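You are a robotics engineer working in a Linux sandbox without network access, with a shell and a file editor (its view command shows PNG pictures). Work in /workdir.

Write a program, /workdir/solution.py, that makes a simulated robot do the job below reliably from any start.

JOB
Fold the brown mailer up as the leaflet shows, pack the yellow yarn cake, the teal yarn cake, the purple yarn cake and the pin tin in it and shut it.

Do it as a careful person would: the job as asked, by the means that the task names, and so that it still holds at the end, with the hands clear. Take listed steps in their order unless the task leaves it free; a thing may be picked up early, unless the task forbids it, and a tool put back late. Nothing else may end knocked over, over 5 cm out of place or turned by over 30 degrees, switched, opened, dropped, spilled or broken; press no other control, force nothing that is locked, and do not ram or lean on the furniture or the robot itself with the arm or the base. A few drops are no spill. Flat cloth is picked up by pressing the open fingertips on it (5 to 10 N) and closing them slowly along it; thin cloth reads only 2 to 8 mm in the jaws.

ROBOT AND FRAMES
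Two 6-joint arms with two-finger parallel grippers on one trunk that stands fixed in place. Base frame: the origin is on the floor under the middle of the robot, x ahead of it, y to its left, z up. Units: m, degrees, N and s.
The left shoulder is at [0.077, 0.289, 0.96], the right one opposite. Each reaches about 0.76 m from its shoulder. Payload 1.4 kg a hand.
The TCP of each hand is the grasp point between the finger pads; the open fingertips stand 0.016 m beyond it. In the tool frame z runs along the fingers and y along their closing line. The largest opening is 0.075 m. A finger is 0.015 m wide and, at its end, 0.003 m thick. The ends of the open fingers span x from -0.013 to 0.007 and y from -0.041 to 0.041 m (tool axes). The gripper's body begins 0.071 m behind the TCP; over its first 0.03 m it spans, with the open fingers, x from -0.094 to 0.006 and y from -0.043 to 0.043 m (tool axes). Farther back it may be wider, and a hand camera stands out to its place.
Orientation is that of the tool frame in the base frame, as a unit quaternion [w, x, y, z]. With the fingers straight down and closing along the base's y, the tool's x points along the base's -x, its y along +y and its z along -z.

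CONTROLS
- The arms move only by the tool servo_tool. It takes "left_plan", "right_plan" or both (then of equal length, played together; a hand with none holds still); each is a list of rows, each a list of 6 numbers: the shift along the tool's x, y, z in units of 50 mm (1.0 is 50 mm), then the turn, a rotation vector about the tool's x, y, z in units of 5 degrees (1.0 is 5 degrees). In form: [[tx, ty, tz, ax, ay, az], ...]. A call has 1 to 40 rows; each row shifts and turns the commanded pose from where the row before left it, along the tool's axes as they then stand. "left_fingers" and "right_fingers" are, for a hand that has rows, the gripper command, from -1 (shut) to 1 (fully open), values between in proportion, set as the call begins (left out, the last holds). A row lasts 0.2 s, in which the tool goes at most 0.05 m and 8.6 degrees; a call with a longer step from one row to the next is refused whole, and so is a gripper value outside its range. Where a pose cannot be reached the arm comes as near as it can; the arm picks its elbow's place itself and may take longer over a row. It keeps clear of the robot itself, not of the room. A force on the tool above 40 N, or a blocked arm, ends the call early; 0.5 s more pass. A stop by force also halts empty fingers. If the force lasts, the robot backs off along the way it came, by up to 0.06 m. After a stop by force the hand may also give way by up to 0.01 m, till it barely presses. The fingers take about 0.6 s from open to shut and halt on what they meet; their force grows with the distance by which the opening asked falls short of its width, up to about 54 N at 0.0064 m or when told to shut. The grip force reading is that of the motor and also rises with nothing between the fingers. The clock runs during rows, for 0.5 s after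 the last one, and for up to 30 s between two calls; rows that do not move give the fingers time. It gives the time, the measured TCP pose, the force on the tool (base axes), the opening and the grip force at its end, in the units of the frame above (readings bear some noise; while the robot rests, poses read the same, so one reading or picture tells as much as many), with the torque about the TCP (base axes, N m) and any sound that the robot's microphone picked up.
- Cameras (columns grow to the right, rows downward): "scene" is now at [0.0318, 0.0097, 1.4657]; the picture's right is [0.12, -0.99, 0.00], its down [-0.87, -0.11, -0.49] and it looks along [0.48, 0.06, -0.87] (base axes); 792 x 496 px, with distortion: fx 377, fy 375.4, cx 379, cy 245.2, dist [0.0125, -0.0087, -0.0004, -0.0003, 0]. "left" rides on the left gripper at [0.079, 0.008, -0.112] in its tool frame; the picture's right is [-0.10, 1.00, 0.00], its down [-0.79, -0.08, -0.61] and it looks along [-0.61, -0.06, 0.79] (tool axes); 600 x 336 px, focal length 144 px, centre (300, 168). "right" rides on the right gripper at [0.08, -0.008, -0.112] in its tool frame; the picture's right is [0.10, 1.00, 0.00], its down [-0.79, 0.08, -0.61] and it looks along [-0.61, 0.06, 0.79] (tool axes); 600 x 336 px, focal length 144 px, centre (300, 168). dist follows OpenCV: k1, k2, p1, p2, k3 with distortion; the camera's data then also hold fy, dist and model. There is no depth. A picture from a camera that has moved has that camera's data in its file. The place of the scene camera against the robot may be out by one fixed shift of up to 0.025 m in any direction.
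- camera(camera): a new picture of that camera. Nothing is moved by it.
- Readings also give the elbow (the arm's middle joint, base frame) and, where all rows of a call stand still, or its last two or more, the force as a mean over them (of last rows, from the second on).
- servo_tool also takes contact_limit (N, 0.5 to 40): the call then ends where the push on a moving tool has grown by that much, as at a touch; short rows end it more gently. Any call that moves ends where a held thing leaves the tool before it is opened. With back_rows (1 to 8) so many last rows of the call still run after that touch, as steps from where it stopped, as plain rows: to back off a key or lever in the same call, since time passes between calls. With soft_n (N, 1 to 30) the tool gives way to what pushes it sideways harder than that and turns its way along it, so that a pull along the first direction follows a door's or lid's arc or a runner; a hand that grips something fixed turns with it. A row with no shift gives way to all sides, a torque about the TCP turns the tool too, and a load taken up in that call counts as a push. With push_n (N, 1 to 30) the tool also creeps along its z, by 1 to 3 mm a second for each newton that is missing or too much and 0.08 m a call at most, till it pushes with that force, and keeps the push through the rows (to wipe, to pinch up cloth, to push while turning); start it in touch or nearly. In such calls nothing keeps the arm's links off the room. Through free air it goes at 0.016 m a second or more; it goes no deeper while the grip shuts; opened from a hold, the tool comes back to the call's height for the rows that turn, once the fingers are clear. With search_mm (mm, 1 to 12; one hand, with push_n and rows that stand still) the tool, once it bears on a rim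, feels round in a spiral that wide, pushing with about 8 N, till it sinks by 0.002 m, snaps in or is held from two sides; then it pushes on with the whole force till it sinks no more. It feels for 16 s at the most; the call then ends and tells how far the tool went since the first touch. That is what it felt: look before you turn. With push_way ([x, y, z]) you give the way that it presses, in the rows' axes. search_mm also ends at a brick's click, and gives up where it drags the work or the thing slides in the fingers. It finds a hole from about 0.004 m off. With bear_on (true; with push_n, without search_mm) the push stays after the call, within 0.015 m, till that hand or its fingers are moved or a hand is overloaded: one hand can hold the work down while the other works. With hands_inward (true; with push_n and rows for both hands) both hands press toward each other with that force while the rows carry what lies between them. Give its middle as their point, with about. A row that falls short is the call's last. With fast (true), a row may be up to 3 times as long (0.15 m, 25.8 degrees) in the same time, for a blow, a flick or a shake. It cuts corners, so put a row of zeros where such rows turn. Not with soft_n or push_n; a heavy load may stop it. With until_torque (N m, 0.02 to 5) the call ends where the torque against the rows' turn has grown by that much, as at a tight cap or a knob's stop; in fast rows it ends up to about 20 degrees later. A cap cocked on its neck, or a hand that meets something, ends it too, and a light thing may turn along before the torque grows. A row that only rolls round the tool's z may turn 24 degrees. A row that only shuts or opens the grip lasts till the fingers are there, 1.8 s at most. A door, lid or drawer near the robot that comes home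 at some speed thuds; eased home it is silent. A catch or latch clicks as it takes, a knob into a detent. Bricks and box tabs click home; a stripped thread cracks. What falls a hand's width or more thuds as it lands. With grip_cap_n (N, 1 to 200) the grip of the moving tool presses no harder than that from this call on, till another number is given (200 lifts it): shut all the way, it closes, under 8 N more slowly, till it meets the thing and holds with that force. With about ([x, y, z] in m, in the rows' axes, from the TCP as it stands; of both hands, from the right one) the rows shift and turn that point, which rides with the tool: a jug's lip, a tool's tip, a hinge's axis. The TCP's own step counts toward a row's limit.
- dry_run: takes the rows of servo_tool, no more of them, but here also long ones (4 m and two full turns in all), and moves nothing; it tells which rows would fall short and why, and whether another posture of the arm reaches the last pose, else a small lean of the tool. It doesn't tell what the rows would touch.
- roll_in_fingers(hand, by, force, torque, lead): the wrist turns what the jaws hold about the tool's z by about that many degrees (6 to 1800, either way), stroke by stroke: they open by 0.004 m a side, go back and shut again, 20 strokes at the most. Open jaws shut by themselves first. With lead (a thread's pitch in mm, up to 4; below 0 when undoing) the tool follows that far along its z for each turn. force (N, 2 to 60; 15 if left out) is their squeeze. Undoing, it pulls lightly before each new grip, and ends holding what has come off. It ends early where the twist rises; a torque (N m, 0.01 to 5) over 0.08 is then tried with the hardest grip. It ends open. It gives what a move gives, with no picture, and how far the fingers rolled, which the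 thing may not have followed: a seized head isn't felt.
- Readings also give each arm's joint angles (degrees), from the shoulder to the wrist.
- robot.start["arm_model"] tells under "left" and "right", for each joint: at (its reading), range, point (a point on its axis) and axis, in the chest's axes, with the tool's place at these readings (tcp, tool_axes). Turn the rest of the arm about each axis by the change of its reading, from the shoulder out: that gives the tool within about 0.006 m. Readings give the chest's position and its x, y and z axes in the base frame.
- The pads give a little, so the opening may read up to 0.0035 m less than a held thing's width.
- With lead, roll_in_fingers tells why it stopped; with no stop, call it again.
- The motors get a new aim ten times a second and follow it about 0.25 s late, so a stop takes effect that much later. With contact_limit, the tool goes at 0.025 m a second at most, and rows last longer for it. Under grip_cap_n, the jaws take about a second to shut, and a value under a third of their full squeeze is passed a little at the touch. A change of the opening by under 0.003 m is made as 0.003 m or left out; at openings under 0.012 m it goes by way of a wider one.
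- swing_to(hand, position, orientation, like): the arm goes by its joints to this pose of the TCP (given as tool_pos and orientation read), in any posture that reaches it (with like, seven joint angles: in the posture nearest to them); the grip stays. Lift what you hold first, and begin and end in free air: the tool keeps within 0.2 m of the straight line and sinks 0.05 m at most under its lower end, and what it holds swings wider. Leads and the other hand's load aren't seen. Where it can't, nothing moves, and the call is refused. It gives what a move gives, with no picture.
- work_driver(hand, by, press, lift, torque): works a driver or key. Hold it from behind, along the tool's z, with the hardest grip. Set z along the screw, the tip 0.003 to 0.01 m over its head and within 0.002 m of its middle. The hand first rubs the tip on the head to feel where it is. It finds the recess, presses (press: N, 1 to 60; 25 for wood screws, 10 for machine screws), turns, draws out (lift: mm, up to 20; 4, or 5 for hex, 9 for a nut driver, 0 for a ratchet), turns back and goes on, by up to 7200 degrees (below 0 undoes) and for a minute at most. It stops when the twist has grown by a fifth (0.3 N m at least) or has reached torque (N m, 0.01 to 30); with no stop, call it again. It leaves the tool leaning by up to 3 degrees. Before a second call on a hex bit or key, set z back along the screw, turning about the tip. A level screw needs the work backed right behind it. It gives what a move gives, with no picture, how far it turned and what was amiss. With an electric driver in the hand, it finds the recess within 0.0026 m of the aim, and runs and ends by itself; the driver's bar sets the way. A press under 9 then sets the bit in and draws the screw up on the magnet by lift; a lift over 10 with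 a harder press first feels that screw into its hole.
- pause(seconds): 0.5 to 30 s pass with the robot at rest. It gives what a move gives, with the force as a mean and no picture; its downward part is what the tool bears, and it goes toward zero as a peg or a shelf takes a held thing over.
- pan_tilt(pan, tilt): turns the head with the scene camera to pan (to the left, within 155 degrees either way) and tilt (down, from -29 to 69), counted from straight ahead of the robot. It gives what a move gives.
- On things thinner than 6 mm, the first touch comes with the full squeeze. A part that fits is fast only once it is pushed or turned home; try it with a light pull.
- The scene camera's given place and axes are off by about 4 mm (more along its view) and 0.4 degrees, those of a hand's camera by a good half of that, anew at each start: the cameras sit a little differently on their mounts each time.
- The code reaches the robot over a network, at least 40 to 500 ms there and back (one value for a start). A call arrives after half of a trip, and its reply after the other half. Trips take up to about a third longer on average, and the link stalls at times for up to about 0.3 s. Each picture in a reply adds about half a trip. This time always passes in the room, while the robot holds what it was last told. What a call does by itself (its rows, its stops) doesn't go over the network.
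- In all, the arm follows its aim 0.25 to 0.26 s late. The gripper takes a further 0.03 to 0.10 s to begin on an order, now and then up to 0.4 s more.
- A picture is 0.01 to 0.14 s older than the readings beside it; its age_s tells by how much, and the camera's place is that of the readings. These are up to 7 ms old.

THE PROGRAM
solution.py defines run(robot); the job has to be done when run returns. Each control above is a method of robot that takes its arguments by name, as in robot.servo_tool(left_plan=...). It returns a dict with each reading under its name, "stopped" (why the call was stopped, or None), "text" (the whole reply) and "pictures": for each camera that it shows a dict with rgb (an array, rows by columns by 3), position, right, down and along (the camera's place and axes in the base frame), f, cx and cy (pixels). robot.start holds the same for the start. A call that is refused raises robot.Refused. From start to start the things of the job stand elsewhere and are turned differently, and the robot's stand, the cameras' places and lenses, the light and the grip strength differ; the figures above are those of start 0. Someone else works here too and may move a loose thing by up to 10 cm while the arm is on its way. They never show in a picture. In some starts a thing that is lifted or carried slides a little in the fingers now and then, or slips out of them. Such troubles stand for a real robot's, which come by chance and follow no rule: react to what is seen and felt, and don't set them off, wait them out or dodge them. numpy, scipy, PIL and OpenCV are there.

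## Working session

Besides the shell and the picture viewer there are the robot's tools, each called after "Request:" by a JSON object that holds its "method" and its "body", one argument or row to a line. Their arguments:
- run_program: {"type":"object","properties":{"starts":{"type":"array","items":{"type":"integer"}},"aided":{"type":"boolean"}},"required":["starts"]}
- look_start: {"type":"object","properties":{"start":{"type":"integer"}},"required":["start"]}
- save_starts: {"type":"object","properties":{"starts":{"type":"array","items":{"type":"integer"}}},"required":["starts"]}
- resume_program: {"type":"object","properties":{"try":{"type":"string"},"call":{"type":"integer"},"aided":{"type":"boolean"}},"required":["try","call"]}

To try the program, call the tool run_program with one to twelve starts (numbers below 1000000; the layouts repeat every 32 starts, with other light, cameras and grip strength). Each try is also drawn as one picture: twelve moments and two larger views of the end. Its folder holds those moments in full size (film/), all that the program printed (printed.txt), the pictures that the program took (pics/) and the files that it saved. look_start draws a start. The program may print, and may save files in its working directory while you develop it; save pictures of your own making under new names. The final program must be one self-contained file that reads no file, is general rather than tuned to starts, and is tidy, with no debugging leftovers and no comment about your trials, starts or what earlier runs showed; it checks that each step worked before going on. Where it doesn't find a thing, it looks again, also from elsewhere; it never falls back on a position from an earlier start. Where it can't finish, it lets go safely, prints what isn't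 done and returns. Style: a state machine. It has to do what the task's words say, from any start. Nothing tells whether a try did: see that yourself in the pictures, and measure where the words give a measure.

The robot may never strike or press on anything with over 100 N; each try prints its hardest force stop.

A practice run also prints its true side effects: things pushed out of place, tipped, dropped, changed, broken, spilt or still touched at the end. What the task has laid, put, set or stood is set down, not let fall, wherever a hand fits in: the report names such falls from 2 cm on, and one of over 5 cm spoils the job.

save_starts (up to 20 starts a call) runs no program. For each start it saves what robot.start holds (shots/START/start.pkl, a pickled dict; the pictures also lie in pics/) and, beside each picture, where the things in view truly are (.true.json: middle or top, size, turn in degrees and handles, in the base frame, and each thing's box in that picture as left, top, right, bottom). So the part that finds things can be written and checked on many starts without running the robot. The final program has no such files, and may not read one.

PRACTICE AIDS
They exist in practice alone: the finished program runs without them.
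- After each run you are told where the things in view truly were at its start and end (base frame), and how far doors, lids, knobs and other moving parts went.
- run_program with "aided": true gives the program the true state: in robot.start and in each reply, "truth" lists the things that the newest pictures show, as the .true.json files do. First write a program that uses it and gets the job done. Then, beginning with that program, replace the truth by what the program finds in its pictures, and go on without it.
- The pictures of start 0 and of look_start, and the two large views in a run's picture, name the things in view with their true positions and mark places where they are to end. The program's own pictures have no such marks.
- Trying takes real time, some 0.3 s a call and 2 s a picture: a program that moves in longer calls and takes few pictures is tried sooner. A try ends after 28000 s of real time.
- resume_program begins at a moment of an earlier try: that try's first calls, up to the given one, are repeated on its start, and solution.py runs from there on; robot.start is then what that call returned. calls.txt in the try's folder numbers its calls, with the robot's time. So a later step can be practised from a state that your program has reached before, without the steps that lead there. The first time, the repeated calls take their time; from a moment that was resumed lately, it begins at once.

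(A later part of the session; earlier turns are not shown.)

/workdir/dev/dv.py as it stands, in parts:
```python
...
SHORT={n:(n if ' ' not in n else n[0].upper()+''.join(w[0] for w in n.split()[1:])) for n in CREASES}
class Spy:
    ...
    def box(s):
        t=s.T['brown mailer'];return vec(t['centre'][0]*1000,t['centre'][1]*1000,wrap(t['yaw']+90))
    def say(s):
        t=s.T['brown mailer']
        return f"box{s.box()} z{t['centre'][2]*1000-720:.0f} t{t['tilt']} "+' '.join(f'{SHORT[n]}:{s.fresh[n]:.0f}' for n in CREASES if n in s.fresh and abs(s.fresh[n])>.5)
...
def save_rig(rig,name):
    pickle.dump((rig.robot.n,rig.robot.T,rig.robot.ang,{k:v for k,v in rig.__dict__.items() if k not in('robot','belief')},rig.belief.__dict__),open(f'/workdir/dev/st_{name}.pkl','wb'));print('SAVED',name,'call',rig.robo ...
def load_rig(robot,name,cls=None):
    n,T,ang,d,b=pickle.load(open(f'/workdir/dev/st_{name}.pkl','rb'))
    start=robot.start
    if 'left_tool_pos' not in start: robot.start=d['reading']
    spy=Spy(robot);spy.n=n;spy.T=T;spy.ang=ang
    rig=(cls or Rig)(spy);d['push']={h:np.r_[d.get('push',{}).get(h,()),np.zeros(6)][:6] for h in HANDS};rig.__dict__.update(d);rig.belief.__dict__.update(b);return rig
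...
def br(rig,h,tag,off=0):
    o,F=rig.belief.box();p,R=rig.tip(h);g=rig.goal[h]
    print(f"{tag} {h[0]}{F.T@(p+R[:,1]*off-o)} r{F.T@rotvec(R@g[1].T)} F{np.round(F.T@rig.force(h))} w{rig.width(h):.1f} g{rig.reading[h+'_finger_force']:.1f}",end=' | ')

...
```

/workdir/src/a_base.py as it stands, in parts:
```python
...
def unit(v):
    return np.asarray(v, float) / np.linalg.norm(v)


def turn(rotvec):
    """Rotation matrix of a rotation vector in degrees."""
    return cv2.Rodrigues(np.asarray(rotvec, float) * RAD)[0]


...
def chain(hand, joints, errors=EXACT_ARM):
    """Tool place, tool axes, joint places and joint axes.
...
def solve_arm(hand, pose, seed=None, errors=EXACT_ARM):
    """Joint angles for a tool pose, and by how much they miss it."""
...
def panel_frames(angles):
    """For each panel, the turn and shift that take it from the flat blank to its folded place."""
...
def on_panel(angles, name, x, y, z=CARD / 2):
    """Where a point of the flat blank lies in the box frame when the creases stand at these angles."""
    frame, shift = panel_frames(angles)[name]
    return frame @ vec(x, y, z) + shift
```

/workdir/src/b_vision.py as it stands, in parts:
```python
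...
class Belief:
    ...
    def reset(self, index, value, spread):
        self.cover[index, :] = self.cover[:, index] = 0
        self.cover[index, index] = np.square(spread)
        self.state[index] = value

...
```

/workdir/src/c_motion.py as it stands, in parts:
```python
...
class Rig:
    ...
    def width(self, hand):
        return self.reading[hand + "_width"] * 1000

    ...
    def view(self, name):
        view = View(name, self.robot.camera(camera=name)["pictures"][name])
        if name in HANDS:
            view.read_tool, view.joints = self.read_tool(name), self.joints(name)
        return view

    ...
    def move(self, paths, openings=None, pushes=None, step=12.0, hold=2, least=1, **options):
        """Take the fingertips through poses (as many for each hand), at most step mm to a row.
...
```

```bash
cd /workdir; cat dev/dv.py; cat solution.py; cat dev/mont.py
```

```text
import sys,glob,pickle,time,os
for _f in sorted(glob.glob('/workdir/src/*.py')): exec(compile(open(_f).read(),_f,'exec'))
np.set_printoptions(precision=1,suppress=True,linewidth=200)
TN={'front wall':'front','back wall':'back','lid':'lid','tuck flap':'tuck'}
for a in HANDS: TN.update({a+' outer wall':a+' outer',a+' wall top':a+' rim',a+' inner wall':a+' inner',a+' front ear':a+' front ear',a+' back ear':a+' back ear',a+' lid wing':a+' wing'})
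SHORT={n:(n if ' ' not in n else n[0].upper()+''.join(w[0] for w in n.split()[1:])) for n in CREASES}
class Spy:
    """wraps robot; keeps truth"""
    def __init__(s,robot):
        s.r=robot;s.start=robot.start;s.Refused=robot.Refused;s.T={};s.ang={};s.fresh={};s.n=0;s.note(robot.start)
    def note(s,r):
        tr=r.get('truth') or []
        if isinstance(tr,dict): tr=tr['things']
        if tr: s.fresh={}
        for t in tr:
            n=t['name'].replace('brown mailer ','');s.T[n]=t
            if n in TN: s.ang[TN[n]]=s.fresh[TN[n]]=t['now']
        ex=[l for l in r['text'].split('\n') if l and not l.startswith(('time','left_','right_','chest','head','left joints','right joints','truth','camera','picture'))]
        if (ex or r['stopped']) and not r['pictures']: print(f'   ![{s.n}]',r['stopped'],[e[:160] for e in ex])
    def __getattr__(s,k):
        f=getattr(s.r,k)
        def g(**kw):
            r=f(**kw);s.n+=1;s.note(r);return r
        return g
    def box(s):
        t=s.T['brown mailer'];return vec(t['centre'][0]*1000,t['centre'][1]*1000,wrap(t['yaw']+90))
    def say(s):
        t=s.T['brown mailer']
        return f"box{s.box()} z{t['centre'][2]*1000-720:.0f} t{t['tilt']} "+' '.join(f'{SHORT[n]}:{s.fresh[n]:.0f}' for n in CREASES if n in s.fresh and abs(s.fresh[n])>.5)
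def show(rig,h,tag=''):
    o,F=rig.belief.box();p,R=rig.tip(h);g=rig.goal[h]
    print(f"[{rig.robot.n}] {tag} {h[0]} p{F.T@(p-o)} d{F.T@(p-g[0])} r{np.round(F.T@rotvec(R@g[1].T))} F{np.round(rig.force(h))} w{rig.width(h):.1f} e{rig.command[h]-rig.read_joints(h)}")
def overlay(rig,view,S=2):
    b=rig.belief;pose=b.camera_on_box(view)
    im=cv2.resize(view.rgb,None,fx=S,fy=S,interpolation=cv2.INTER_CUBIC).clip(0,255).astype(np.uint8)
    for n,(Q,o) in panel_frames(b.angles()).items():
        W=clip_near(np.c_[PANELS[n][3],np.full(len(PANELS[n][3]),1.5)]@Q.T+o,pose)
        if len(W): cv2.polylines(im,[np.round(((view.project(W,pose)+.5)*S-.5)*8).astype(np.int32)],True,(0,0,255),1,cv2.LINE_AA,3)
    if hasattr(b,'last'):
        for p in b.last['targets']: cv2.circle(im,tuple(np.round((p+.5)*S-.5).astype(int)),1,(0,255,0),-1)
    return im
def save_rig(rig,name):
    pickle.dump((rig.robot.n,rig.robot.T,rig.robot.ang,{k:v for k,v in rig.__dict__.items() if k not in('robot','belief')},rig.belief.__dict__),open(f'/workdir/dev/st_{name}.pkl','wb'));print('SAVED',name,'call',rig.robot.n)
def load_rig(robot,name,cls=None):
    n,T,ang,d,b=pickle.load(open(f'/workdir/dev/st_{name}.pkl','rb'))
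    start=robot.start
    if 'left_tool_pos' not in start: robot.start=d['reading']
    spy=Spy(robot);spy.n=n;spy.T=T;spy.ang=ang
    rig=(cls or Rig)(spy);d['push']={h:np.r_[d.get('push',{}).get(h,()),np.zeros(6)][:6] for h in HANDS};rig.__dict__.update(d);rig.belief.__dict__.update(b);return rig
def W(rig,p,R):
    o,F=rig.belief.box();return o+F@np.array(p,float),F@R
PARKS={'left':(vec(260,350,960),DOWN),'right':(vec(260,-350,960),DOWN)}
def calibrate(rig):
    b=rig.belief
    for h in HANDS:
        p,R=PARKS[h];q=np.roll(Rotation.from_matrix(R).as_quat(),1)
        rig.reading=rig.robot.swing_to(hand=h,position=list(p/1000),orientation=list(q));rig.command[h]=solve_arm(h,(p,R),rig.read_joints(h))[0]
    rig.reading=rig.robot.pan_tilt(pan=0,tilt=62)
    v=rig.view('scene');b.reset(WHERE['box'],rig.robot.box(),[1,1,.3]);b.reset(WHERE['table'],720,.1)
    print('scene',b.update(v,(20,12,8,5,3,2.5)),b['scene camera'])
    for h,s in SIDE.items():
        out=[]
        for p,R in [((20,110,110),rz(-30)),((70,40,60),ry(-25)@rz(-70)),((-20,30,50),rx(-30)@rz(-90)),((30,140,50),rx(-30)@rz(0)),((60,20,50),rx(-25)@ry(-20)@rz(20)),((-20,60,60),ry(15)@rz(-20))]:
            M=np.diag([1,s,1.]);rig.move({h:W(rig,M@p,M@R@M@DOWN)},{h:0},step=30,hold=3)
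            out.append(round(float(b.update(rig.view(h),(25,16,10,6,4,2.5) if not out else (10,6,4,2.5))),2))
        print(h,out,b[h],b[h+' camera'])
        rig.move({h:PARKS[h]},step=30)
def peek(rig,tag='',cam='scene'):
    v=rig.view(cam);print(f'[{rig.robot.n}] {tag}',rig.robot.say());return v
def br(rig,h,tag,off=0):
    o,F=rig.belief.box();p,R=rig.tip(h);g=rig.goal[h]
    print(f"{tag} {h[0]}{F.T@(p+R[:,1]*off-o)} r{F.T@rotvec(R@g[1].T)} F{np.round(F.T@rig.force(h))} w{rig.width(h):.1f} g{rig.reading[h+'_finger_force']:.1f}",end=' | ')

def ang(rig,tag,*names):
    rig.view('scene');print(f'[{rig.robot.n}]',tag,{SHORT[n]:rig.robot.fresh.get(n) for n in names},rig.robot.box())
exec(open('/workdir/dev/dv.py').read())
def pry(rig,h,name,c,n,r,tilt,cap,N,lean=0,flip=1,step=10):
    rig.belief.reset(WHERE['box'],rig.robot.box(),[1,1,.3])
    F=rig.belief.box()[1];c=vec(*c,3);n=vec(*n,0);ax=np.cross(n,(0,0,1))
    y=n*flip;R0=np.array([np.cross(y,(0,0,-1)),y,(0,0,-1)]).T
    def P(d,z,a,w):
        R=turn(ax*a)@turn(n*lean)@R0
        return W(rig,c-n*d+vec(0,0,z)+R[:,1]*flip*w/2,R)
    def press(f,w): return np.r_[0,0,-f,np.cross(F@(-n*w/2),vec(0,0,-f))]
    w=r+7;d0=(72-r)/2+3;a0=-3/w/RAD
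    rig.move({h:P(d0,40,-2.4,72)},{h:72},step=30)
    rig.move({h:P(d0,5,-2.4,72)},step=8)
    rig.move({h:P(d0,0,-2.4,72)},step=3,pushes={h:vec(0,0,-4)})
    rig.move({h:P(7,0,a0,w)},{h:w},pushes={h:vec(0,0,-5)},least=3)
    rig.move({h:P(7,0,a0,w)},pushes={h:press(N,w*.4)},least=3,hold=0)
    rig.move({h:P(7,0,a0,w)},{h:0},pushes={h:press(N,w*.4)},least=3,grip_cap_n=cap);w0=rig.width(h);g0=rig.reading[h+'_finger_force']
    rig.move({h:[P(7,0,3,w),P(7,3*np.sin(tilt*RAD),tilt,w)]},pushes={h:press(N,w)},step=step,hold=2)
    ang(rig,f"w{w0:.1f}->{rig.width(h):.1f} g{g0}->{rig.reading[h+'_finger_force']}",name)
    rig.move({h:P(7,30,tilt,w)},{h:rig.width(h)+4},step=10,grip_cap_n=200);ang(rig,'away',name)
def run(robot):
    rig=load_rig(robot,'cal12')
    pry(rig,'right','front',(-54,-45),(-1,0),52.5,28,12,20,flip=1)
    pry(rig,'right','right inner',(0,-158.1),(0,-1),50.4,35,12,20,flip=-1)
    pry(rig,'right','right back ear',(75,-95),(0,-1),49,25,10,18,flip=-1)
    rig.move({'right':PARKS['right']},step=30)
    pry(rig,'left','left inner',(0,158.1),(0,1),50.4,35,9,16,flip=1)
    pry(rig,'left','left back ear',(75,95),(0,1),49,25,8,16,flip=1)
import sys,glob,os
from PIL import Image, ImageDraw
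# usage: mont.py run cols scale [crop l,t,r,b] names...
runs=sorted(glob.glob('/workdir/runs/*'),key=lambda p:int(os.path.basename(p).split('_')[0]))
run=runs[int(sys.argv[1])] if sys.argv[1].startswith('-') else glob.glob(f'/workdir/runs/{int(sys.argv[1]):03d}_*')[0]
cols=int(sys.argv[2]);sc=float(sys.argv[3]);names=sys.argv[4:];crop=None
if ',' in names[0]: crop=tuple(map(int,names[0].split(',')));names=names[1:]
fs=[]
for n in names:
    sl=slice(None)
    if ':' in n:
        n,*a=n.split(':'); sl=slice(*[int(x) if x else None for x in a])
    fs+=sorted(glob.glob(f'{run}/pics/*{n}*.png'),key=lambda p:int(os.path.basename(p).split('_')[0]))[sl]
ims=[]
for f in fs:
    im=Image.open(f).convert('RGB')
    if crop and ('scene' in f or not any('scene' in g for g in fs)): im=im.crop(crop)
    im=im.resize((int(im.width*sc),int(im.height*sc)),Image.LANCZOS); ImageDraw.Draw(im).text((3,3),os.path.basename(f)[:-4],fill=(255,0,0)); ims.append(im)
w=max(i.width for i in ims);h=max(i.height for i in ims)
M=Image.new('RGB',(w*min(cols,len(ims)),h*((len(ims)+cols-1)//cols)))
for i,im in enumerate(ims): M.paste(im,(i%cols*w,i//cols*h))
M.save('/workdir/dev/m.png'); print(run,M.size,len(ims))
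```

View /workdir/start0/pics/000_scene.png

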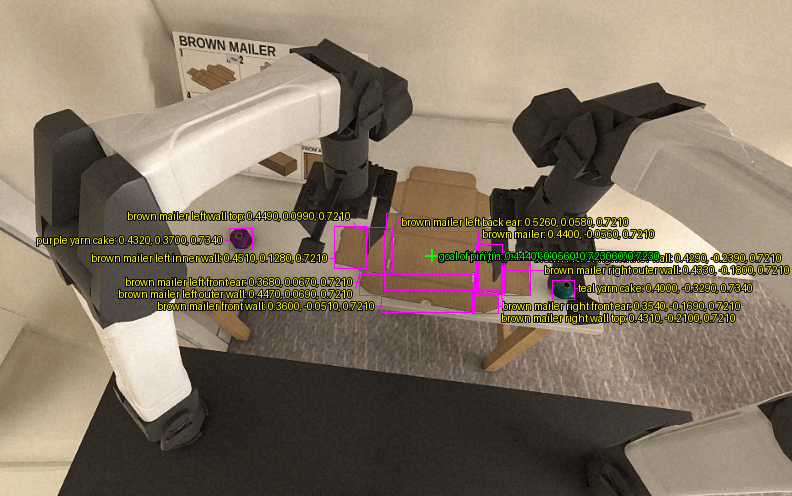

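```bash
cd /workdir; ls runs/024_start12 runs/024_start12/film runs/024_start12/pics; cat runs/024_start12/printed.txt; cat shots/12/pics/*scene*.true.json | head -c 3000; ls shots/12 shots/12/pics
```

```text
runs/024_start12:
calls.txt
film
film.png
pics
printed.txt
solution.py

runs/024_start12/film:
00_54s.png
01_68s.png
02_74s.png
03_83s.png
04_93s.png
05_102s.png
06_110s.png
07_113s.png
08_127s.png
09_135s.png
10_150s.png
11_152s.png

runs/024_start12/pics:
050_scene.json
050_scene.png
052_scene.json
052_scene.png
062_scene.json
062_scene.png
064_scene.json
064_scene.png
074_scene.json
074_scene.png
076_scene.json
076_scene.png
087_scene.json
087_scene.png
089_scene.json
089_scene.png
098_scene.json
098_scene.png
100_scene.json
100_scene.png
[38] w58.1->43.0 g13.2->0.0 {'front': 10.0} [383. -15.  11.]
[40] away {'front': 10.0} [383. -15.  11.]
[48] w53.6->47.3 g7.7->23.1 {'Ri': 38.6} [383. -16.  12.]
[50] away {'Ri': 13.6} [383. -14.  11.]
[58] w54.2->46.2 g10.2->11.4 {'Rbe': 28.4} [384. -16.  11.]
[60] away {'Rbe': 7.7} [384. -15.  11.]
[69] w54.2->47.6 g7.0->5.7 {'Li': 37.1} [384. -16.  11.]
[71] away {'Li': 14.1} [384. -16.  11.]
[79] w51.1->46.2 g7.6->11.3 {'Lbe': 27.6} [385. -16.  11.]
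[81] away {'Lbe': 7.1} [385. -17.  11.]
{"time_s": 0.0, "things": [{"name": "brown mailer", "centre": [0.384, -0.015, 0.721], "size": [0.196, 0.108, 0.003], "yaw": -78.0, "tilt": 0, "foot_top_z": [0.72, 0.723], "box": [337, 216, 435, 275]}, {"name": "yellow yarn cake", "centre": [0.503, -0.303, 0.734], "size": [0.042, 0.042, 0.028], "yaw": 29.0, "tilt": 0, "foot_top_z": [0.72, 0.748], "box": [502, 187, 518, 208]}, {"name": "brown mailer inside", "top": [0.388, -0.015, 0.723], "size": [0.152, 0.081], "yaw": -78.0}, {"name": "teal yarn cake", "centre": [0.309, -0.266, 0.734], "size": [0.042, 0.042, 0.028], "yaw": -35.0, "tilt": 0, "foot_top_z": [0.72, 0.748], "box": [495, 265, 520, 288]}, {"name": "purple yarn cake", "centre": [0.41, 0.251, 0.734], "size": [0.042, 0.042, 0.028], "yaw": -152.0, "tilt": 0, "foot_top_z": [0.72, 0.748], "box": [252, 218, 275, 240]}, {"name": "pin tin", "centre": [0.492, 0.182, 0.73], "size": [0.042, 0.042, 0.02], "yaw": 15.0, "tilt": 0, "foot_top_z": [0.72, 0.74], "box": [289, 189, 309, 209]}, {"name": "brown mailer right front ear", "centre": [0.33, -0.147, 0.721], "handles": [[0.338, -0.165, 0.721]], "moves": "turns", "axis": [-0.98, -0.2, 0.0], "pivot": [0.323, -0.125, 0.721], "now": -0.0, "shut_open": [90.0, 0.0], "box": [434, 257, 461, 281]}, {"name": "brown mailer right wall top", "centre": [0.415, -0.167, 0.721], "moves": "turns", "axis": [-0.98, -0.2, 0.0], "pivot": [0.414, -0.164, 0.721], "now": 0.0, "shut_open": [90.0, 0.0], "box": [447, 213, 462, 254]}, {"name": "brown mailer right inner wall", "centre": [0.421, -0.196, 0.721], "handles": [[0.424, -0.214, 0.721]], "moves": "turns", "axis": [-0.98, -0.2, 0.0], "pivot": [0.416, -0.17, 0.721], "now": 0.0, "shut_open": [90.0, 0.0], "box": [450, 211, 485, 254]}, {"name": "brown mailer right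 outer wall", "centre": [0.409, -0.138, 0.721], "moves": "turns", "axis": [-0.98, -0.2, 0.0], "pivot": [0.404, -0.112, 0.721], "now": -0.0, "shut_open": [90.0, 0.0], "box": [424, 212, 461, 259]}, {"name": "brown mailer right back ear", "centre": [0.485, -0.116, 0.721], "handles": [[0.485, -0.134, 0.721]], "moves": "turns", "axis": [-0.98, -0.2, 0.0], "pivot": [0.482, -0.092, 0.721], "now": 0.0, "shut_open": [90.0, 0.0], "box": [418, 197, 443, 215]}, {"name": "brown mailer front wall", "centre": [0.305, -0.031, 0.721], "moves": "turns", "axis": [-0.2, 0.98, 0.0], "pivot": [0.331, -0.026, 0.721], "now": 0.0, "shut_open": [90.0, 0.0], "box": [345, 259, 440, 299]}, {"name": "brown mailer back wall", "centre": [0.463, 0.001, 0.721], "moves": "turns", "axis": [0.2, -0.98, 0.0], "pivot": [0.437, -0.005, 0.721], "now": -0.0, "shut_open": [90.0, 0.0], "box": [335, 197, 423, 229]}, {"name": "brown mailer right lid wing", "centre": [0.562, -0.087, 0.721], "handles": [[0.577, -0.102, 0.721]], "moves": "turns", "axis": [-0.98, -0.2, 0.0], "pivot": [0.556, -0.069, 0.721], "now": 0.0, "shut_open": [90.0, 0.0], "box": [405, 164, 427, 197]}, {"name": "brown mailer lid", "centre": [0.54, 0.016, 0.721], "moves": "turns", "axis": [0.2, shots/12:
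pics
start.pkl

shots/12/pics:
000_left.json
000_left.png
000_left.true.json
000_right.json
000_right.png
000_right.true.json
000_scene.json
000_scene.png
000_scene.true.json
```

View /workdir/runs/024_start12/film.png

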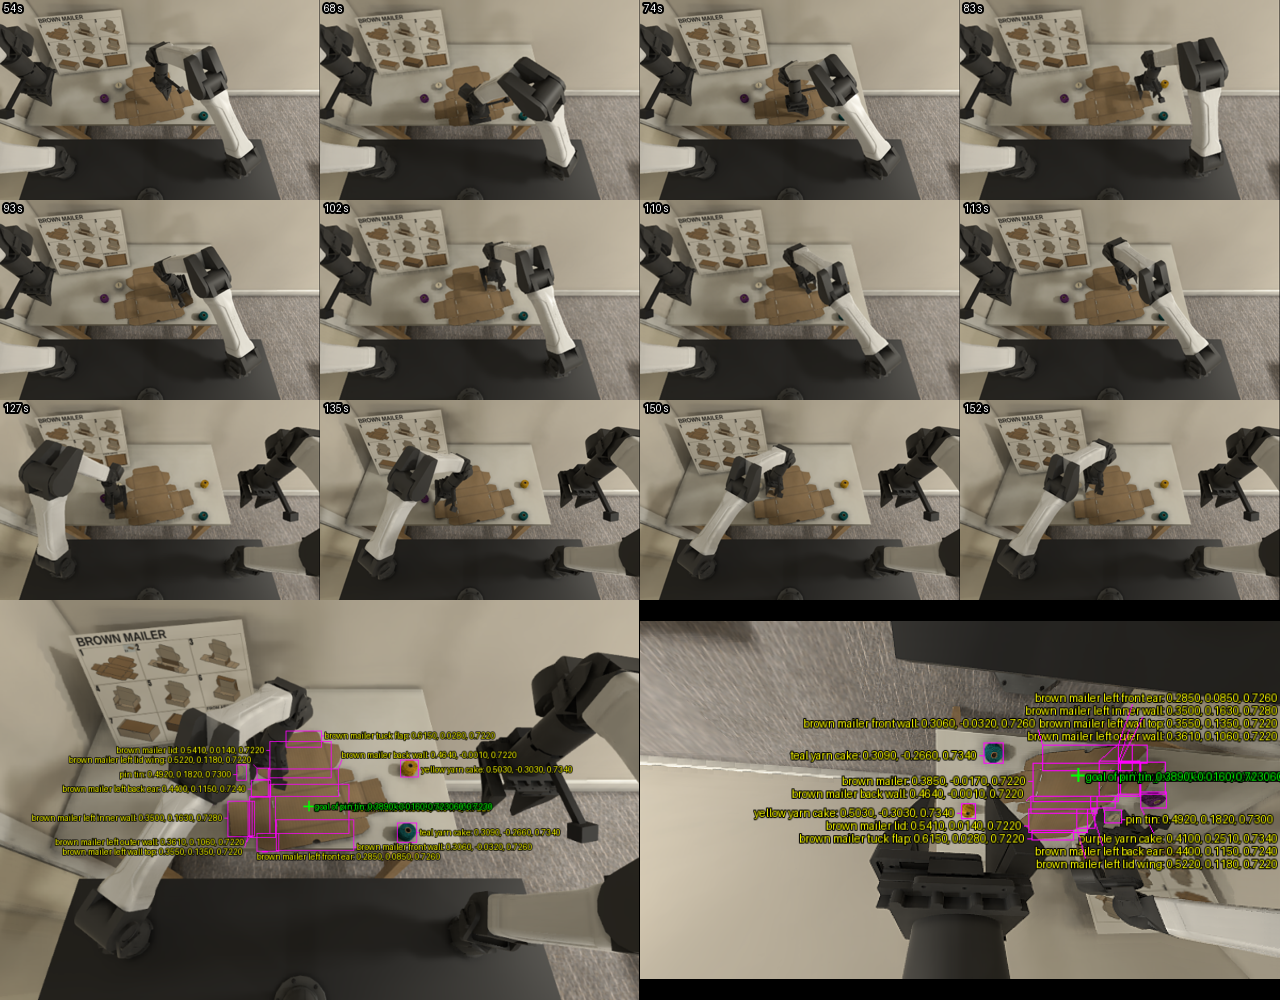

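```bash
cd /workdir; ls dev pics; ls runs/008_start12/pics | head -30; python3 -c "
from PIL import Image
im=Image.open('runs/024_start12/film/05_102s.png');print(im.size)"
```

```text
dev:
__pycache__
a.png
b.png
cal_0.334.pkl
cal_0.349.pkl
cal_0.406.pkl
calfit.pkl
dv.py
geo.py
k0.py
last.sh
lib.py
m.png
model.py
mont.py
rec1.pkl
rect.py
side.pkl
st_cal12.pkl
st_cal16.pkl
st_under12.pkl
st_up12.pkl
st_up12b.pkl
t1.py
t2.py
t3.py
t4.py
t5.py
t6.py
t7.py

pics:
000_left.json
000_left.png
000_right.json
000_right.png
000_scene.json
000_scene.png
004_scene.json
004_scene.png
006_left.json
006_left.png
009_left.json
009_left.png
011_left.json
011_left.png
014_left.json
014_left.png
016_left.json
016_left.png
019_left.json
019_left.png
023_right.json
023_right.png
025_right.json
025_right.png
028_right.json
028_right.png
030_right.json
030_right.png
033_right.json
033_right.png
(640, 400)
```

```bash
cd /workdir; cat > dev/ck.py <<'EOF'
# clearance checker (dev only)
exec(open('/workdir/dev/dv.py').read())
def _t(z): return np.interp(z,[-76,-36,0],[27,10,3])
def _xs(z): return np.interp(z,[-69,-51,0],[-94,-50,-7])
def finger_pts(w):
    P=[]
    for z in np.r_[0:-70:-4]:
        xs=np.linspace(6,_xs(z),max(3,int((6-_xs(z))/6)))
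        for s in(1,-1):
            for x in xs:
                P+= [(x,s*w/2,z),(x,s*(w/2+_t(z)),z)]
    return np.array(P)
def box_pts(lo,hi,st=10):
    g=[np.linspace(a,b,max(2,int((b-a)/st)+1)) for a,b in zip(lo,hi)]
    P=np.stack(np.meshgrid(*g),-1).reshape(-1,3)
    return P[((P==np.array(lo))|(P==np.array(hi))).any(1)]
BODY=box_pts((-94,-47,-111),(7,47,-71))
_a=np.linspace(0,2*np.pi,16,endpoint=False)
BODY=np.r_[BODY,[(-44+34*np.cos(a),34*np.sin(a),z) for a in _a for z in (-120,-135,-150,-165)]]
def cam_pts(h):
    s=SIDE[h];return np.r_[box_pts((74,s*8-14,-153),(102,s*8+14,-125),7),[(x,0,-139-(88-x)*.15) for x in range(0,80,6)]]
_sph=np.array([unit(v) for v in np.random.RandomState(0).randn(60,3)])
FIELD={}
for n,(p,c,a,o) in PANELS.items():
    m=np.ones((900,900),np.uint8);cv2.fillPoly(m,[np.round((o+450)*8).astype(np.int32)],0,shift=3)
    FIELD[n]=cv2.distanceTransform(m,cv2.DIST_L2,5)
ORIGIN=vec(400,-20,720)
def parts(h,pose,w,origin=None):
    origin=ORIGIN if origin is None else origin
    p,R=pose;q,miss=solve_arm(h,(p+origin-R@TIP,R))
    pl=chain(h,q)[2]-origin
    f=finger_pts(w)
    out={'tip':f[f[:,2]>-13]@R.T+p,'fing':f[f[:,2]<=-13]@R.T+p,'body':BODY@R.T+p,'cam':cam_pts(h)@R.T+p,
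         'wrist':np.concatenate([pl[j]+r*_sph for j,r in((3,45),(4,42),(5,38))]),
         'arm':np.concatenate([pl[2]+(pl[3]-pl[2])*k+35*_sph for k in(0,.2,.4,.6,.8)])}
    return out,q,miss
def clear(pts,angles,skip=()):
    res={}
    fr=panel_frames(angles)
    for part,P in pts.items():
        if part!='tip': res[part,'table']=P[:,2].min()-(0 if part!='fing' else -8)
        for n,(Q,o) in fr.items():
            if n in skip or (part,n) in skip: continue
            L=(P-o)@Q;ij=np.clip(np.round(L[:,:2]+450).astype(int),0,899)
            d=np.hypot(FIELD[n][ij[:,1],ij[:,0]],np.maximum(np.abs(L[:,2]-1.5)-1.5,0))
            res[part,n]=d.min()
        if part in('wrist','body','cam'):
            B=P+ORIGIN;res[part,'plate']=np.hypot(np.maximum(B[:,0]-160,0),np.maximum(np.abs(B[:,2]-890)-15,0)).min()
    return res
def hands_gap(a,b):
    from scipy.spatial import cKDTree
    return cKDTree(np.concatenate(list(a.values()))).query(np.concatenate(list(b.values())))[0].min()
def margin(q): return np.minimum(q-JOINT_LOW,JOINT_HIGH-q)
def stance(h,out=0,back=0,roll=0):
    M=np.diag([1,-SIDE[h],1.]);return M@rx(out)@ry(-back)@rz(roll)@M@DOWN
def at(h,x,y,z): return vec(x,SIDE[h]*y,z)
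def rep(h,pose,w,angles,lim=8,tag='',other=None,skip=()):
    pts,q,miss=parts(h,pose,w);c=clear(pts,angles,skip)
    s=' '.join(f'{a}/{SHORT.get(b,b)}:{d:.0f}' for (a,b),d in sorted(c.items(),key=lambda t:t[1]) if d<lim)
    print(tag,f'q{np.round(q).astype(int)}','MISS %.0f'%miss if miss>1 else '',s,'gap%.0f'%hands_gap(pts,other) if other else '');return pts
def draw(angles,hands,views=((0,0),(90,0),(0,90)),S=1.3,size=400):
    ims=[]
    for az,el in views:
        V=rx(-90+el)@rz(90-az) ; im=np.full((size,size,3),255,np.uint8)
        def pr(P):
            L=(np.asarray(P)-(20,0,70))@V.T;return np.stack([size/2+S*L[...,0],size/2-S*L[...,1]],-1)
        for n,(Q,o) in panel_frames(angles).items():
            Wp=np.c_[PANELS[n][3],np.full(len(PANELS[n][3]),1.5)]@Q.T+o
            cv2.polylines(im,[np.round(pr(Wp)).astype(np.int32)],True,(30,90,160),1,cv2.LINE_AA)
        for pts,col in zip(hands,((200,0,0),(0,140,0))):
            for k,P in pts.items():
                for u in pr(P): cv2.circle(im,tuple(np.round(u).astype(int)),0,col if k not in('wrist','arm') else (170,170,170),-1)
        ims.append(im)
    return np.hstack(ims)
EOF
cat > /tmp/a.py <<'EOF'
exec(open('/workdir/dev/ck.py').read())
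# hold-down for back wall
res=[]
for x,y in[(-25,50),(-25,80),(-15,80),(-30,20)]:
  best=[]
  for out in range(0,61,10):
    for back in range(0,61,10):
      for roll in range(-90,181,30):
        pose=(at('left',x,y,3),stance('left',out,back,roll))
        pts,q,miss=parts('left',pose,0)
        if miss>1 or margin(q).min()<6: continue
        c={}
        for th in(0,140):
            for k,v in clear(pts,{'back':th,'lid':4*(th>0)},skip=[('tip','floor'),('fing','floor'),('tip','left outer'),('fing','left outer')]).items(): c[k]=min(c.get(k,99),v)
        k=min(c,key=c.get);best.append((round(c[k],1),out,back,roll,k,np.round(q).astype(int)))
  best.sort(key=lambda t:-t[0]);print(x,y)
  for b in best[:5]:print('  ',b)
EOF
time python3 /tmp/a.py
```

```text
-25 50
   (np.float64(1.0), 0, 50, 90, ('wrist', 'tuck'), array([ 61,  49, 121, -20, 132, -41]))
   (np.float64(0.0), 0, 0, -60, ('fing', 'lid'), array([35, 47, 96, 37, 90, 95]))
   (np.float64(0.0), 0, 0, -30, ('fing', 'lid'), array([35, 51, 88, 41, 90, 65]))
   (np.float64(0.0), 0, 0, 0, ('fing', 'lid'), array([37, 55, 81, 44, 90, 37]))
   (np.float64(0.0), 0, 0, 30, ('fing', 'lid'), array([40, 56, 77, 46, 90, 10]))
-25 80
   (np.float64(1.0), 0, 50, 90, ('wrist', 'tuck'), array([ 58,  47, 128, -27, 131, -44]))
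   (np.float64(0.0), 0, 0, -60, ('fing', 'lid'), array([ 31,  45, 101,  34,  90,  91]))
   (np.float64(0.0), 0, 0, -30, ('fing', 'lid'), array([32, 48, 94, 38, 90, 62]))
   (np.float64(0.0), 0, 0, 0, ('fing', 'lid'), array([34, 51, 88, 41, 90, 34]))
   (np.float64(0.0), 0, 0, 30, ('fing', 'lid'), array([37, 53, 85, 42, 90,  7]))
-15 80
   (np.float64(1.2), 30, 40, -60, ('body', 'table'), array([ 30,  48, 149, -65,  89, 101]))
   (np.float64(0.0), 0, 0, -60, ('fing', 'lid'), array([30, 46, 98, 36, 90, 90]))
   (np.float64(0.0), 0, 0, -30, ('fing', 'lid'), array([31, 50, 91, 39, 90, 61]))
   (np.float64(0.0), 0, 0, 0, ('fing', 'lid'), array([33, 53, 85, 42, 90, 33]))
   (np.float64(0.0), 0, 0, 30, ('fing', 'back'), array([36, 54, 82, 44, 90,  6]))
-30 20
   (np.float64(0.0), 0, 0, -60, ('fing', 'lid'), array([38, 50, 91, 39, 90, 98]))
   (np.float64(0.0), 0, 0, -30, ('fing', 'lid'), array([39, 54, 83, 44, 90, 69]))
   (np.float64(0.0), 0, 0, 0, ('fing', 'lid'), array([40, 58, 75, 47, 90, 40]))
   (np.float64(0.0), 0, 0, 30, ('fing', 'lid'), array([43, 60, 70, 50, 90, 13]))
   (np.float64(0.0), 0, 0, 60, ('fing', 'lid'), array([ 46,  60,  71,  50,  90, -14]))
real	0m17.455s
user	0m17.114s
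sys	0m0.135s
```

```bash
cd /workdir; cat > /tmp/a.py <<'EOF'
exec(open('/workdir/dev/ck.py').read())
ims=[]
for out,back,roll in[(50,0,0),(50,0,180),(50,0,150),(50,0,90),(50,20,90),(45,30,90),(45,30,60),(40,40,90),(50,0,-90),(55,20,0)]:
    pose=(at('left',-25,80,3),stance('left',out,back,roll))
    p=rep('left',pose,0,{'back':140,'lid':4},tag=f'{out} {back} {roll}')
    if (out,back,roll) in[(50,0,0),(45,30,90)]: ims.append(draw({'back':140,'lid':4},[p]))
cv2.imwrite('/workdir/dev/m.png',np.vstack(ims))
EOF
time python3 /tmp/a.py
```

```text
50 0 0 q[ 16  50 113  -1  42  24]  tip/floor:0 fing/Lbe:0 fing/Lw:0 body/Lw:0 fing/floor:6 fing/Lo:6 fing/back:6 tip/Lo:6 body/Lbe:8 
50 0 180 q[  21   42  138  -24   44 -118] MISS 96 tip/floor:0 fing/Lw:0 body/Lw:0 fing/floor:6 fing/Lo:6 tip/Lo:6 
50 0 150 q[  22   40  136  -20   45 -117]  tip/floor:0 fing/Lw:0 body/Lw:0 body/tuck:2 fing/floor:4 fing/Lo:4 body/lid:4 tip/Lo:4 
50 0 90 q[ 22  40 125  -9  45 -58]  tip/floor:0 fing/lid:0 fing/Lw:0 body/Lw:0 cam/table:5 fing/floor:6 tip/Lo:6 body/lid:6 fing/Lo:6 body/tuck:7 
50 20 90 q[ 28  39 144 -50  62 -40]  cam/table:-1 tip/floor:0 fing/lid:0 fing/Lw:0 body/lid:0 body/tuck:0 body/Lw:0 fing/tuck:1 fing/floor:4 fing/Lo:5 tip/Lo:6 
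45 30 90 q[ 35  40 148 -59  78 -36]  tip/floor:0 fing/lid:0 fing/Lw:0 body/lid:0 body/tuck:0 body/Lw:0 fing/tuck:0 fing/floor:3 cam/table:5 tip/Lo:7 fing/Lo:7 
45 30 60 q[ 31  39 145 -55  75  -9]  cam/table:-2 tip/floor:0 fing/Lw:0 body/lid:0 body/Lw:0 fing/lid:0 body/tuck:0 fing/floor:5 fing/Lo:5 tip/Lo:6 
40 40 90 q[ 43  43 148 -65  94 -34]  tip/floor:0 fing/lid:0 body/lid:0 body/tuck:0 body/Lw:0 fing/Lw:0 fing/tuck:2 fing/floor:3 fing/Lo:7 tip/Lo:8 cam/table:8 
50 0 -90 q[ 13  53 124 -12  42 110]  body/table:-23 fing/table:-15 tip/floor:0 fing/Lo:0 fing/Lr:0 fing/Li:0 body/Li:0 tip/Lo:2 fing/floor:2 fing/Lw:4 body/Lw:4 
55 20 0 q[ 17  49 137 -52  50  44]  tip/floor:0 fing/Lw:0 body/Lw:0 body/Li:0 body/table:1 fing/floor:2 fing/Lo:4 body/Lr:4 tip/Lo:5 body/Lo:8 
real	0m0.513s
user	0m0.663s
sys	0m0.053s
```

View /workdir/dev/m.png

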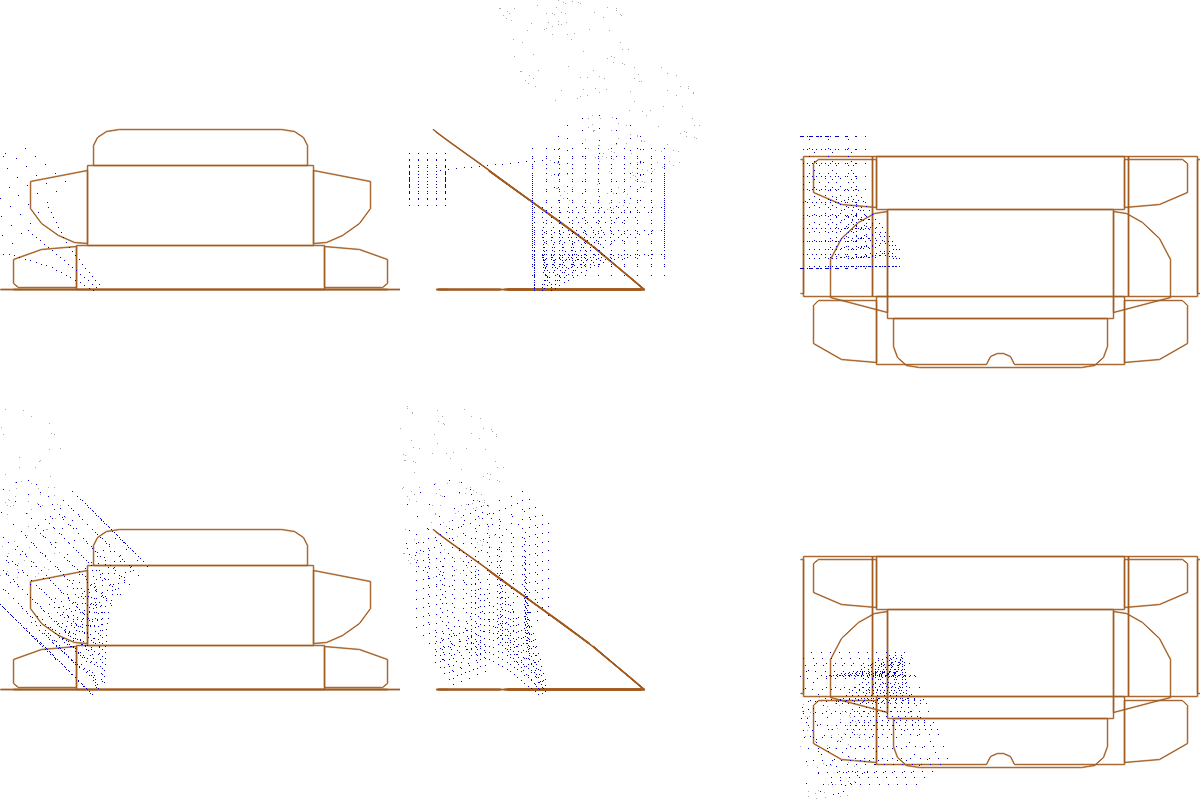

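```bash
cd /workdir; cat > /tmp/a.py <<'EOF'
exec(open('/workdir/dev/ck.py').read())
for x,y,out,back,roll in[(-25,30,0,40,90),(-25,30,0,45,90),(-25,30,10,40,90),(-25,40,0,40,-90),(-25,40,15,40,-80),(-30,30,0,50,90),(-30,30,0,50,0)]:
  for lid in(0,-15):
    p=rep('left',(at('left',x,y,6),stance('left',out,back,roll)),0,{'back':140,'lid':lid},lim=20,tag=f'{x} {y} {out} {back} {roll} lid{lid}',skip=['floor','front'])
hold=parts('left',(at('left',-25,30,6),stance('left',0,40,90)),0)[0]
for back in (0,10,20,30):
  for w,out in((51,-3),(51,35)):
    rep('right',(at('right',173,105,3),stance('right',out,back,0)),w,{},tag=f'pry {back} {out}',lim=-9)
for out,back in((50,0),(55,0),(50,10),(50,20)):
    rep('right',(at('right',165,145,3),stance('right',out,back,0)),0,{},tag=f'enter {out} {back}',lim=3)
for th in(20,45,70,90,110,140):
    A={'back':th,'right wing':max(0,50-th*.5)}
    u=65 if th<80 else 48
    p=on_panel(A,'back',54+u,-72,-6)
    rep('right',(p,stance('right',50,0,0)),0,A,tag=f'push {th}',other=hold)
EOF
time python3 /tmp/a.py
```

```text
-25 30 0 40 90 lid0 q[ 59  47 111  -2 124 -38]  body/lid:0 body/tuck:0 wrist/tuck:0 fing/lid:11 wrist/lid:17 
-25 30 0 40 90 lid-15 q[ 59  47 111  -2 124 -38]  body/lid:6 wrist/tuck:8 body/tuck:9 
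-25 30 0 45 90 lid0 q[ 61  48 114  -8 128 -38]  body/tuck:0 wrist/tuck:0 body/lid:1 fing/lid:16 
-25 30 0 45 90 lid-15 q[ 61  48 114  -8 128 -38]  body/lid:13 body/tuck:18 
-25 30 10 40 90 lid0 q[ 57  43 120 -15 118 -37]  fing/lid:0 body/lid:0 body/tuck:0 wrist/tuck:0 wrist/lid:19 
-25 30 10 40 90 lid-15 q[ 57  43 120 -15 118 -37]  body/lid:0 body/tuck:0 wrist/tuck:11 
-25 40 0 40 -90 lid0 q[ 50  38 135 -22 119 118] MISS 44 body/lid:0 body/tuck:0 body/Lw:0 wrist/tuck:0 fing/lid:11 fing/Lw:11 cam/tuck:15 wrist/lid:17 
-25 40 0 40 -90 lid-15 q[ 50  38 135 -22 119 118] MISS 44 wrist/tuck:5 body/lid:6 body/Lw:6 body/tuck:9 
-25 40 15 40 -80 lid0 q[ 45  41 142 -42 108 118] MISS 17 body/lid:0 body/Lw:0 wrist/tuck:0 body/tuck:3 body/Lfe:12 fing/lid:12 fing/Lw:13 body/table:14 wrist/lid:15 cam/tuck:18 fing/table:19 
-25 40 15 40 -80 lid-15 q[ 45  41 142 -42 108 118] MISS 17 body/Lw:6 body/lid:7 wrist/tuck:8 body/tuck:11 body/Lfe:12 body/table:14 fing/table:19 
-30 30 0 50 90 lid0 q[ 63  50 116 -14 133 -38]  body/lid:2 body/tuck:2 wrist/plate:11 wrist/tuck:11 body/table:16 fing/table:20 
-30 30 0 50 90 lid-15 q[ 63  50 116 -14 133 -38]  wrist/plate:11 body/table:16 fing/table:20 
-30 30 0 50 0 lid0 q[ 56  40 125 -20 129  43]  wrist/tuck:0 fing/lid:0 body/tuck:2 body/lid:2 cam/table:8 body/Lw:10 fing/table:20 
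-30 30 0 50 0 lid-15 q[ 56  40 125 -20 129  43]  fing/lid:0 body/lid:0 body/tuck:0 cam/table:8 wrist/tuck:9 body/Lw:10 fing/tuck:18 fing/table:20 
pry 0 -3 q[18 94  2 84 93 18] MISS 50  
pry 0 35 q[ 7 97  2 75 55  9] MISS 20  
pry 10 -3 q[19 93  2 76 96 19] MISS 10  
pry 10 35 q[ 7 73 52 38 57 15]   
pry 20 -3 q[ 21  68  55  40 100  19]   
pry 20 35 q[ 8 62 76 14 61 22]   
pry 30 -3 q[ 22  59  76  18 103  18]   
pry 30 35 q[ 9 56 92 -7 66 27]   
enter 50 0 q[  0 101   2  77  40   0] MISS 16  
enter 55 0 q[ -1 102   2  77  35  -2] MISS 19  
enter 50 10 q[-1 74 57 35 41 10]   
enter 50 20 q[-1 65 80  6 44 21]   
push 20 q[ 8 72 60 40 41 12]  tip/lid:0 fing/lid:0 fing/Rw:0 body/Rw:1 tip/Rw:3 tip/back:7 gap112
push 45 q[ 8 65 67 39 41 12]  tip/lid:0 fing/lid:0 fing/Rw:0 body/Rw:0 tip/Rw:2 tip/back:7 gap113
push 70 q[ 8 58 77 35 41 13]  tip/lid:0 fing/Rw:0 body/Rw:0 fing/lid:0 tip/Rw:2 gap110
push 90 q[ 9 55 86 29 41 13]  fing/lid:0 body/Rw:0 tip/lid:0 tip/back:0 fing/Rw:0 fing/back:1 tip/Rw:4 fing/Rbe:6 gap95
push 110 q[ 9 52 92 25 41 14]  tip/back:0 tip/lid:1 fing/Rw:2 fing/lid:2 fing/back:3 tip/Rw:3 fing/Rbe:7 gap79
push 140 q[ 10  50 100  19  41  15]  tip/back:0 tip/lid:2 tip/Rw:5 fing/Rw:6 fing/lid:7 fing/back:7 gap62
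real	0m0.840s
user	0m0.853s
sys	0m0.106s
```

```bash
cd /workdir; cat > src/d_hands.py <<'EOF'


# ---------------------------------------------------------------- handling card

UP = vec(0, 0, 1)


def stance(hand, out=0, back=0, roll=0):
    """Tool axes in the box frame: leaning out to the hand's own side and back to the robot.

    Without a roll the fingers close from left to right; rolled by 90, from front to back.
    """
    mirror = np.diag([1.0, -SIDE[hand], 1.0])
    return mirror @ rx(out) @ ry(-back) @ rz(roll) @ mirror @ DOWN


def sided(hand, x, y, z):
    """A point or direction in the box frame, its y counted towards the hand's own side."""
    return vec(x, SIDE[hand] * y, z)


def touching(point, normal, axes):
    """The pose in which the shut fingertips just touch a surface at this point."""
    x, y, _ = np.abs(axes.T @ normal)
    return point + normal * (6.5 * x + 3 * y), axes


def work(rig, hand, poses, opening=None, push=(), **options):
    """Move one hand through poses given in the box frame."""
    origin, frame = rig.belief.box()
    poses = [(origin + frame @ place, frame @ axes) for place, axes in (poses if isinstance(poses, list) else [poses])]
    wrench = (np.r_[push, np.zeros(6)][:6].reshape(2, 3) @ frame.T).ravel()
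    return rig.move({hand: poses}, None if opening is None else {hand: opening}, {hand: wrench}, **options)


def above(pose, height):
    return pose[0] + UP * height, pose[1]


def hold_down(rig, hand, x, y, axes, force=18):
    """Pin the card to the table with the shut fingertips."""
    pose = touching(sided(hand, x, y, CARD), UP, axes)
    work(rig, hand, above(pose, 25), 0, step=30)
    work(rig, hand, above(pose, 1), step=8, hold=1)
    work(rig, hand, pose, push=-force * UP, least=4)
    return pose


def pry(rig, hand, crease, outward, length, axes, tilt=35):
    """Raise a flat flap a little: one finger pins the card behind its crease, the other levers its edge up."""
    hinge, span = np.cross(outward, UP), length + 7
    corner = UP * 6.5 * abs(axes[2, 0])
    closing = axes[:, 1] * np.sign(axes[:, 1] @ outward)

    def pose(behind, height, angle, opening):
        lever = turn(hinge * angle)
        return crease + UP * (CARD + height) - outward * behind + lever @ (corner + closing * opening / 2), lever @ axes

    def press(force, share):
        return np.r_[-force * UP, np.cross(-outward * span * share / 2, -force * UP)]

    start, level = (72 - length) / 2 + 3, -CARD / span / RAD
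    work(rig, hand, pose(start, 30, -2.4, 72), 72, step=30)
    work(rig, hand, pose(start, 5, -2.4, 72), step=8)
    work(rig, hand, pose(start, 0, -2.4, 72), push=-4 * UP, step=3)
    work(rig, hand, pose(7, 0, level, span), span, push=-5 * UP, least=3)
    work(rig, hand, pose(7, 0, level, span), push=press(18, 0.4), least=3, hold=0)
    work(rig, hand, pose(7, 0, level, span), 0, push=press(18, 0.4), least=3, grip_cap_n=10)
    lift = 3 * np.sin(tilt * RAD)
    work(rig, hand, [pose(7, 0, 3, span), pose(7, lift, tilt, span)], push=press(18, 1), step=10, hold=6)
    held = rig.width(hand)
    work(rig, hand, pose(7, 30, tilt, span), held + 4, step=10, grip_cap_n=200)
    return held
EOF
cat >> dev/dv.py <<'EOF'

def relocate(rig):
    rig.belief.reset(WHERE['box'],rig.robot.box(),[1,1,.3])
def A(rig,tag='',cam='scene'):
    rig.view(cam);print(f'[{rig.robot.n}]',tag,rig.robot.say())
EOF
cat > solution.py <<'EOF'
exec(open('/workdir/dev/dv.py').read())
def run(robot):
    rig=load_rig(robot,'cal12');h='right'
    print(pry(rig,h,sided(h,172,87.2,0),sided(h,0,1,0),43.8,stance(h,0,22,0)))
    ax=stance(h,50,15,0)
    work(rig,h,touching(sided(h,165,150,25),UP,ax),0,step=20);A(rig,'pried')
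    hold_down(rig,'left',-25,30,stance('left',0,42,90));br(rig,'left','hold');A(rig)
    work(rig,h,touching(sided(h,165,145,1),UP,ax),step=8);br(rig,h,'down')
    work(rig,h,touching(sided(h,165,118,1),UP,ax),step=5);br(rig,h,'in');A(rig);rig.view(h)
    work(rig,h,touching(sided(h,160,75,4),UP,ax),step=8);br(rig,h,'in2');A(rig)
    save_rig(rig,'underlid')
    def P(th,u,ax):
        n=turn((0,-th,0))@-UP
        return touching(on_panel({'back':th},'back',54+u,-72,0),n,ax)
    work(rig,h,[P(20,75,stance(h,50,8)),P(45,65,stance(h,50,0))],step=8);br(rig,h,'45');A(rig)
    work(rig,h,[P(th,u,stance(h,50,0)) for th,u in((60,60),(75,55),(90,50))],step=8);br(rig,h,'90');A(rig)
    work(rig,h,[P(th,48,stance(h,50,0)) for th in(105,120)],step=8);br(rig,h,'120');A(rig)
    work(rig,h,[P(th,48,stance(h,50,0)) for th in(130,140)],step=8);br(rig,h,'140');A(rig)
    work(rig,h,[P(th,48,stance(h,50,0)) for th in(150,)],step=8);br(rig,h,'150');A(rig);rig.view(h)
    save_rig(rig,'back140')
EOF
```

```text
(no output)
```

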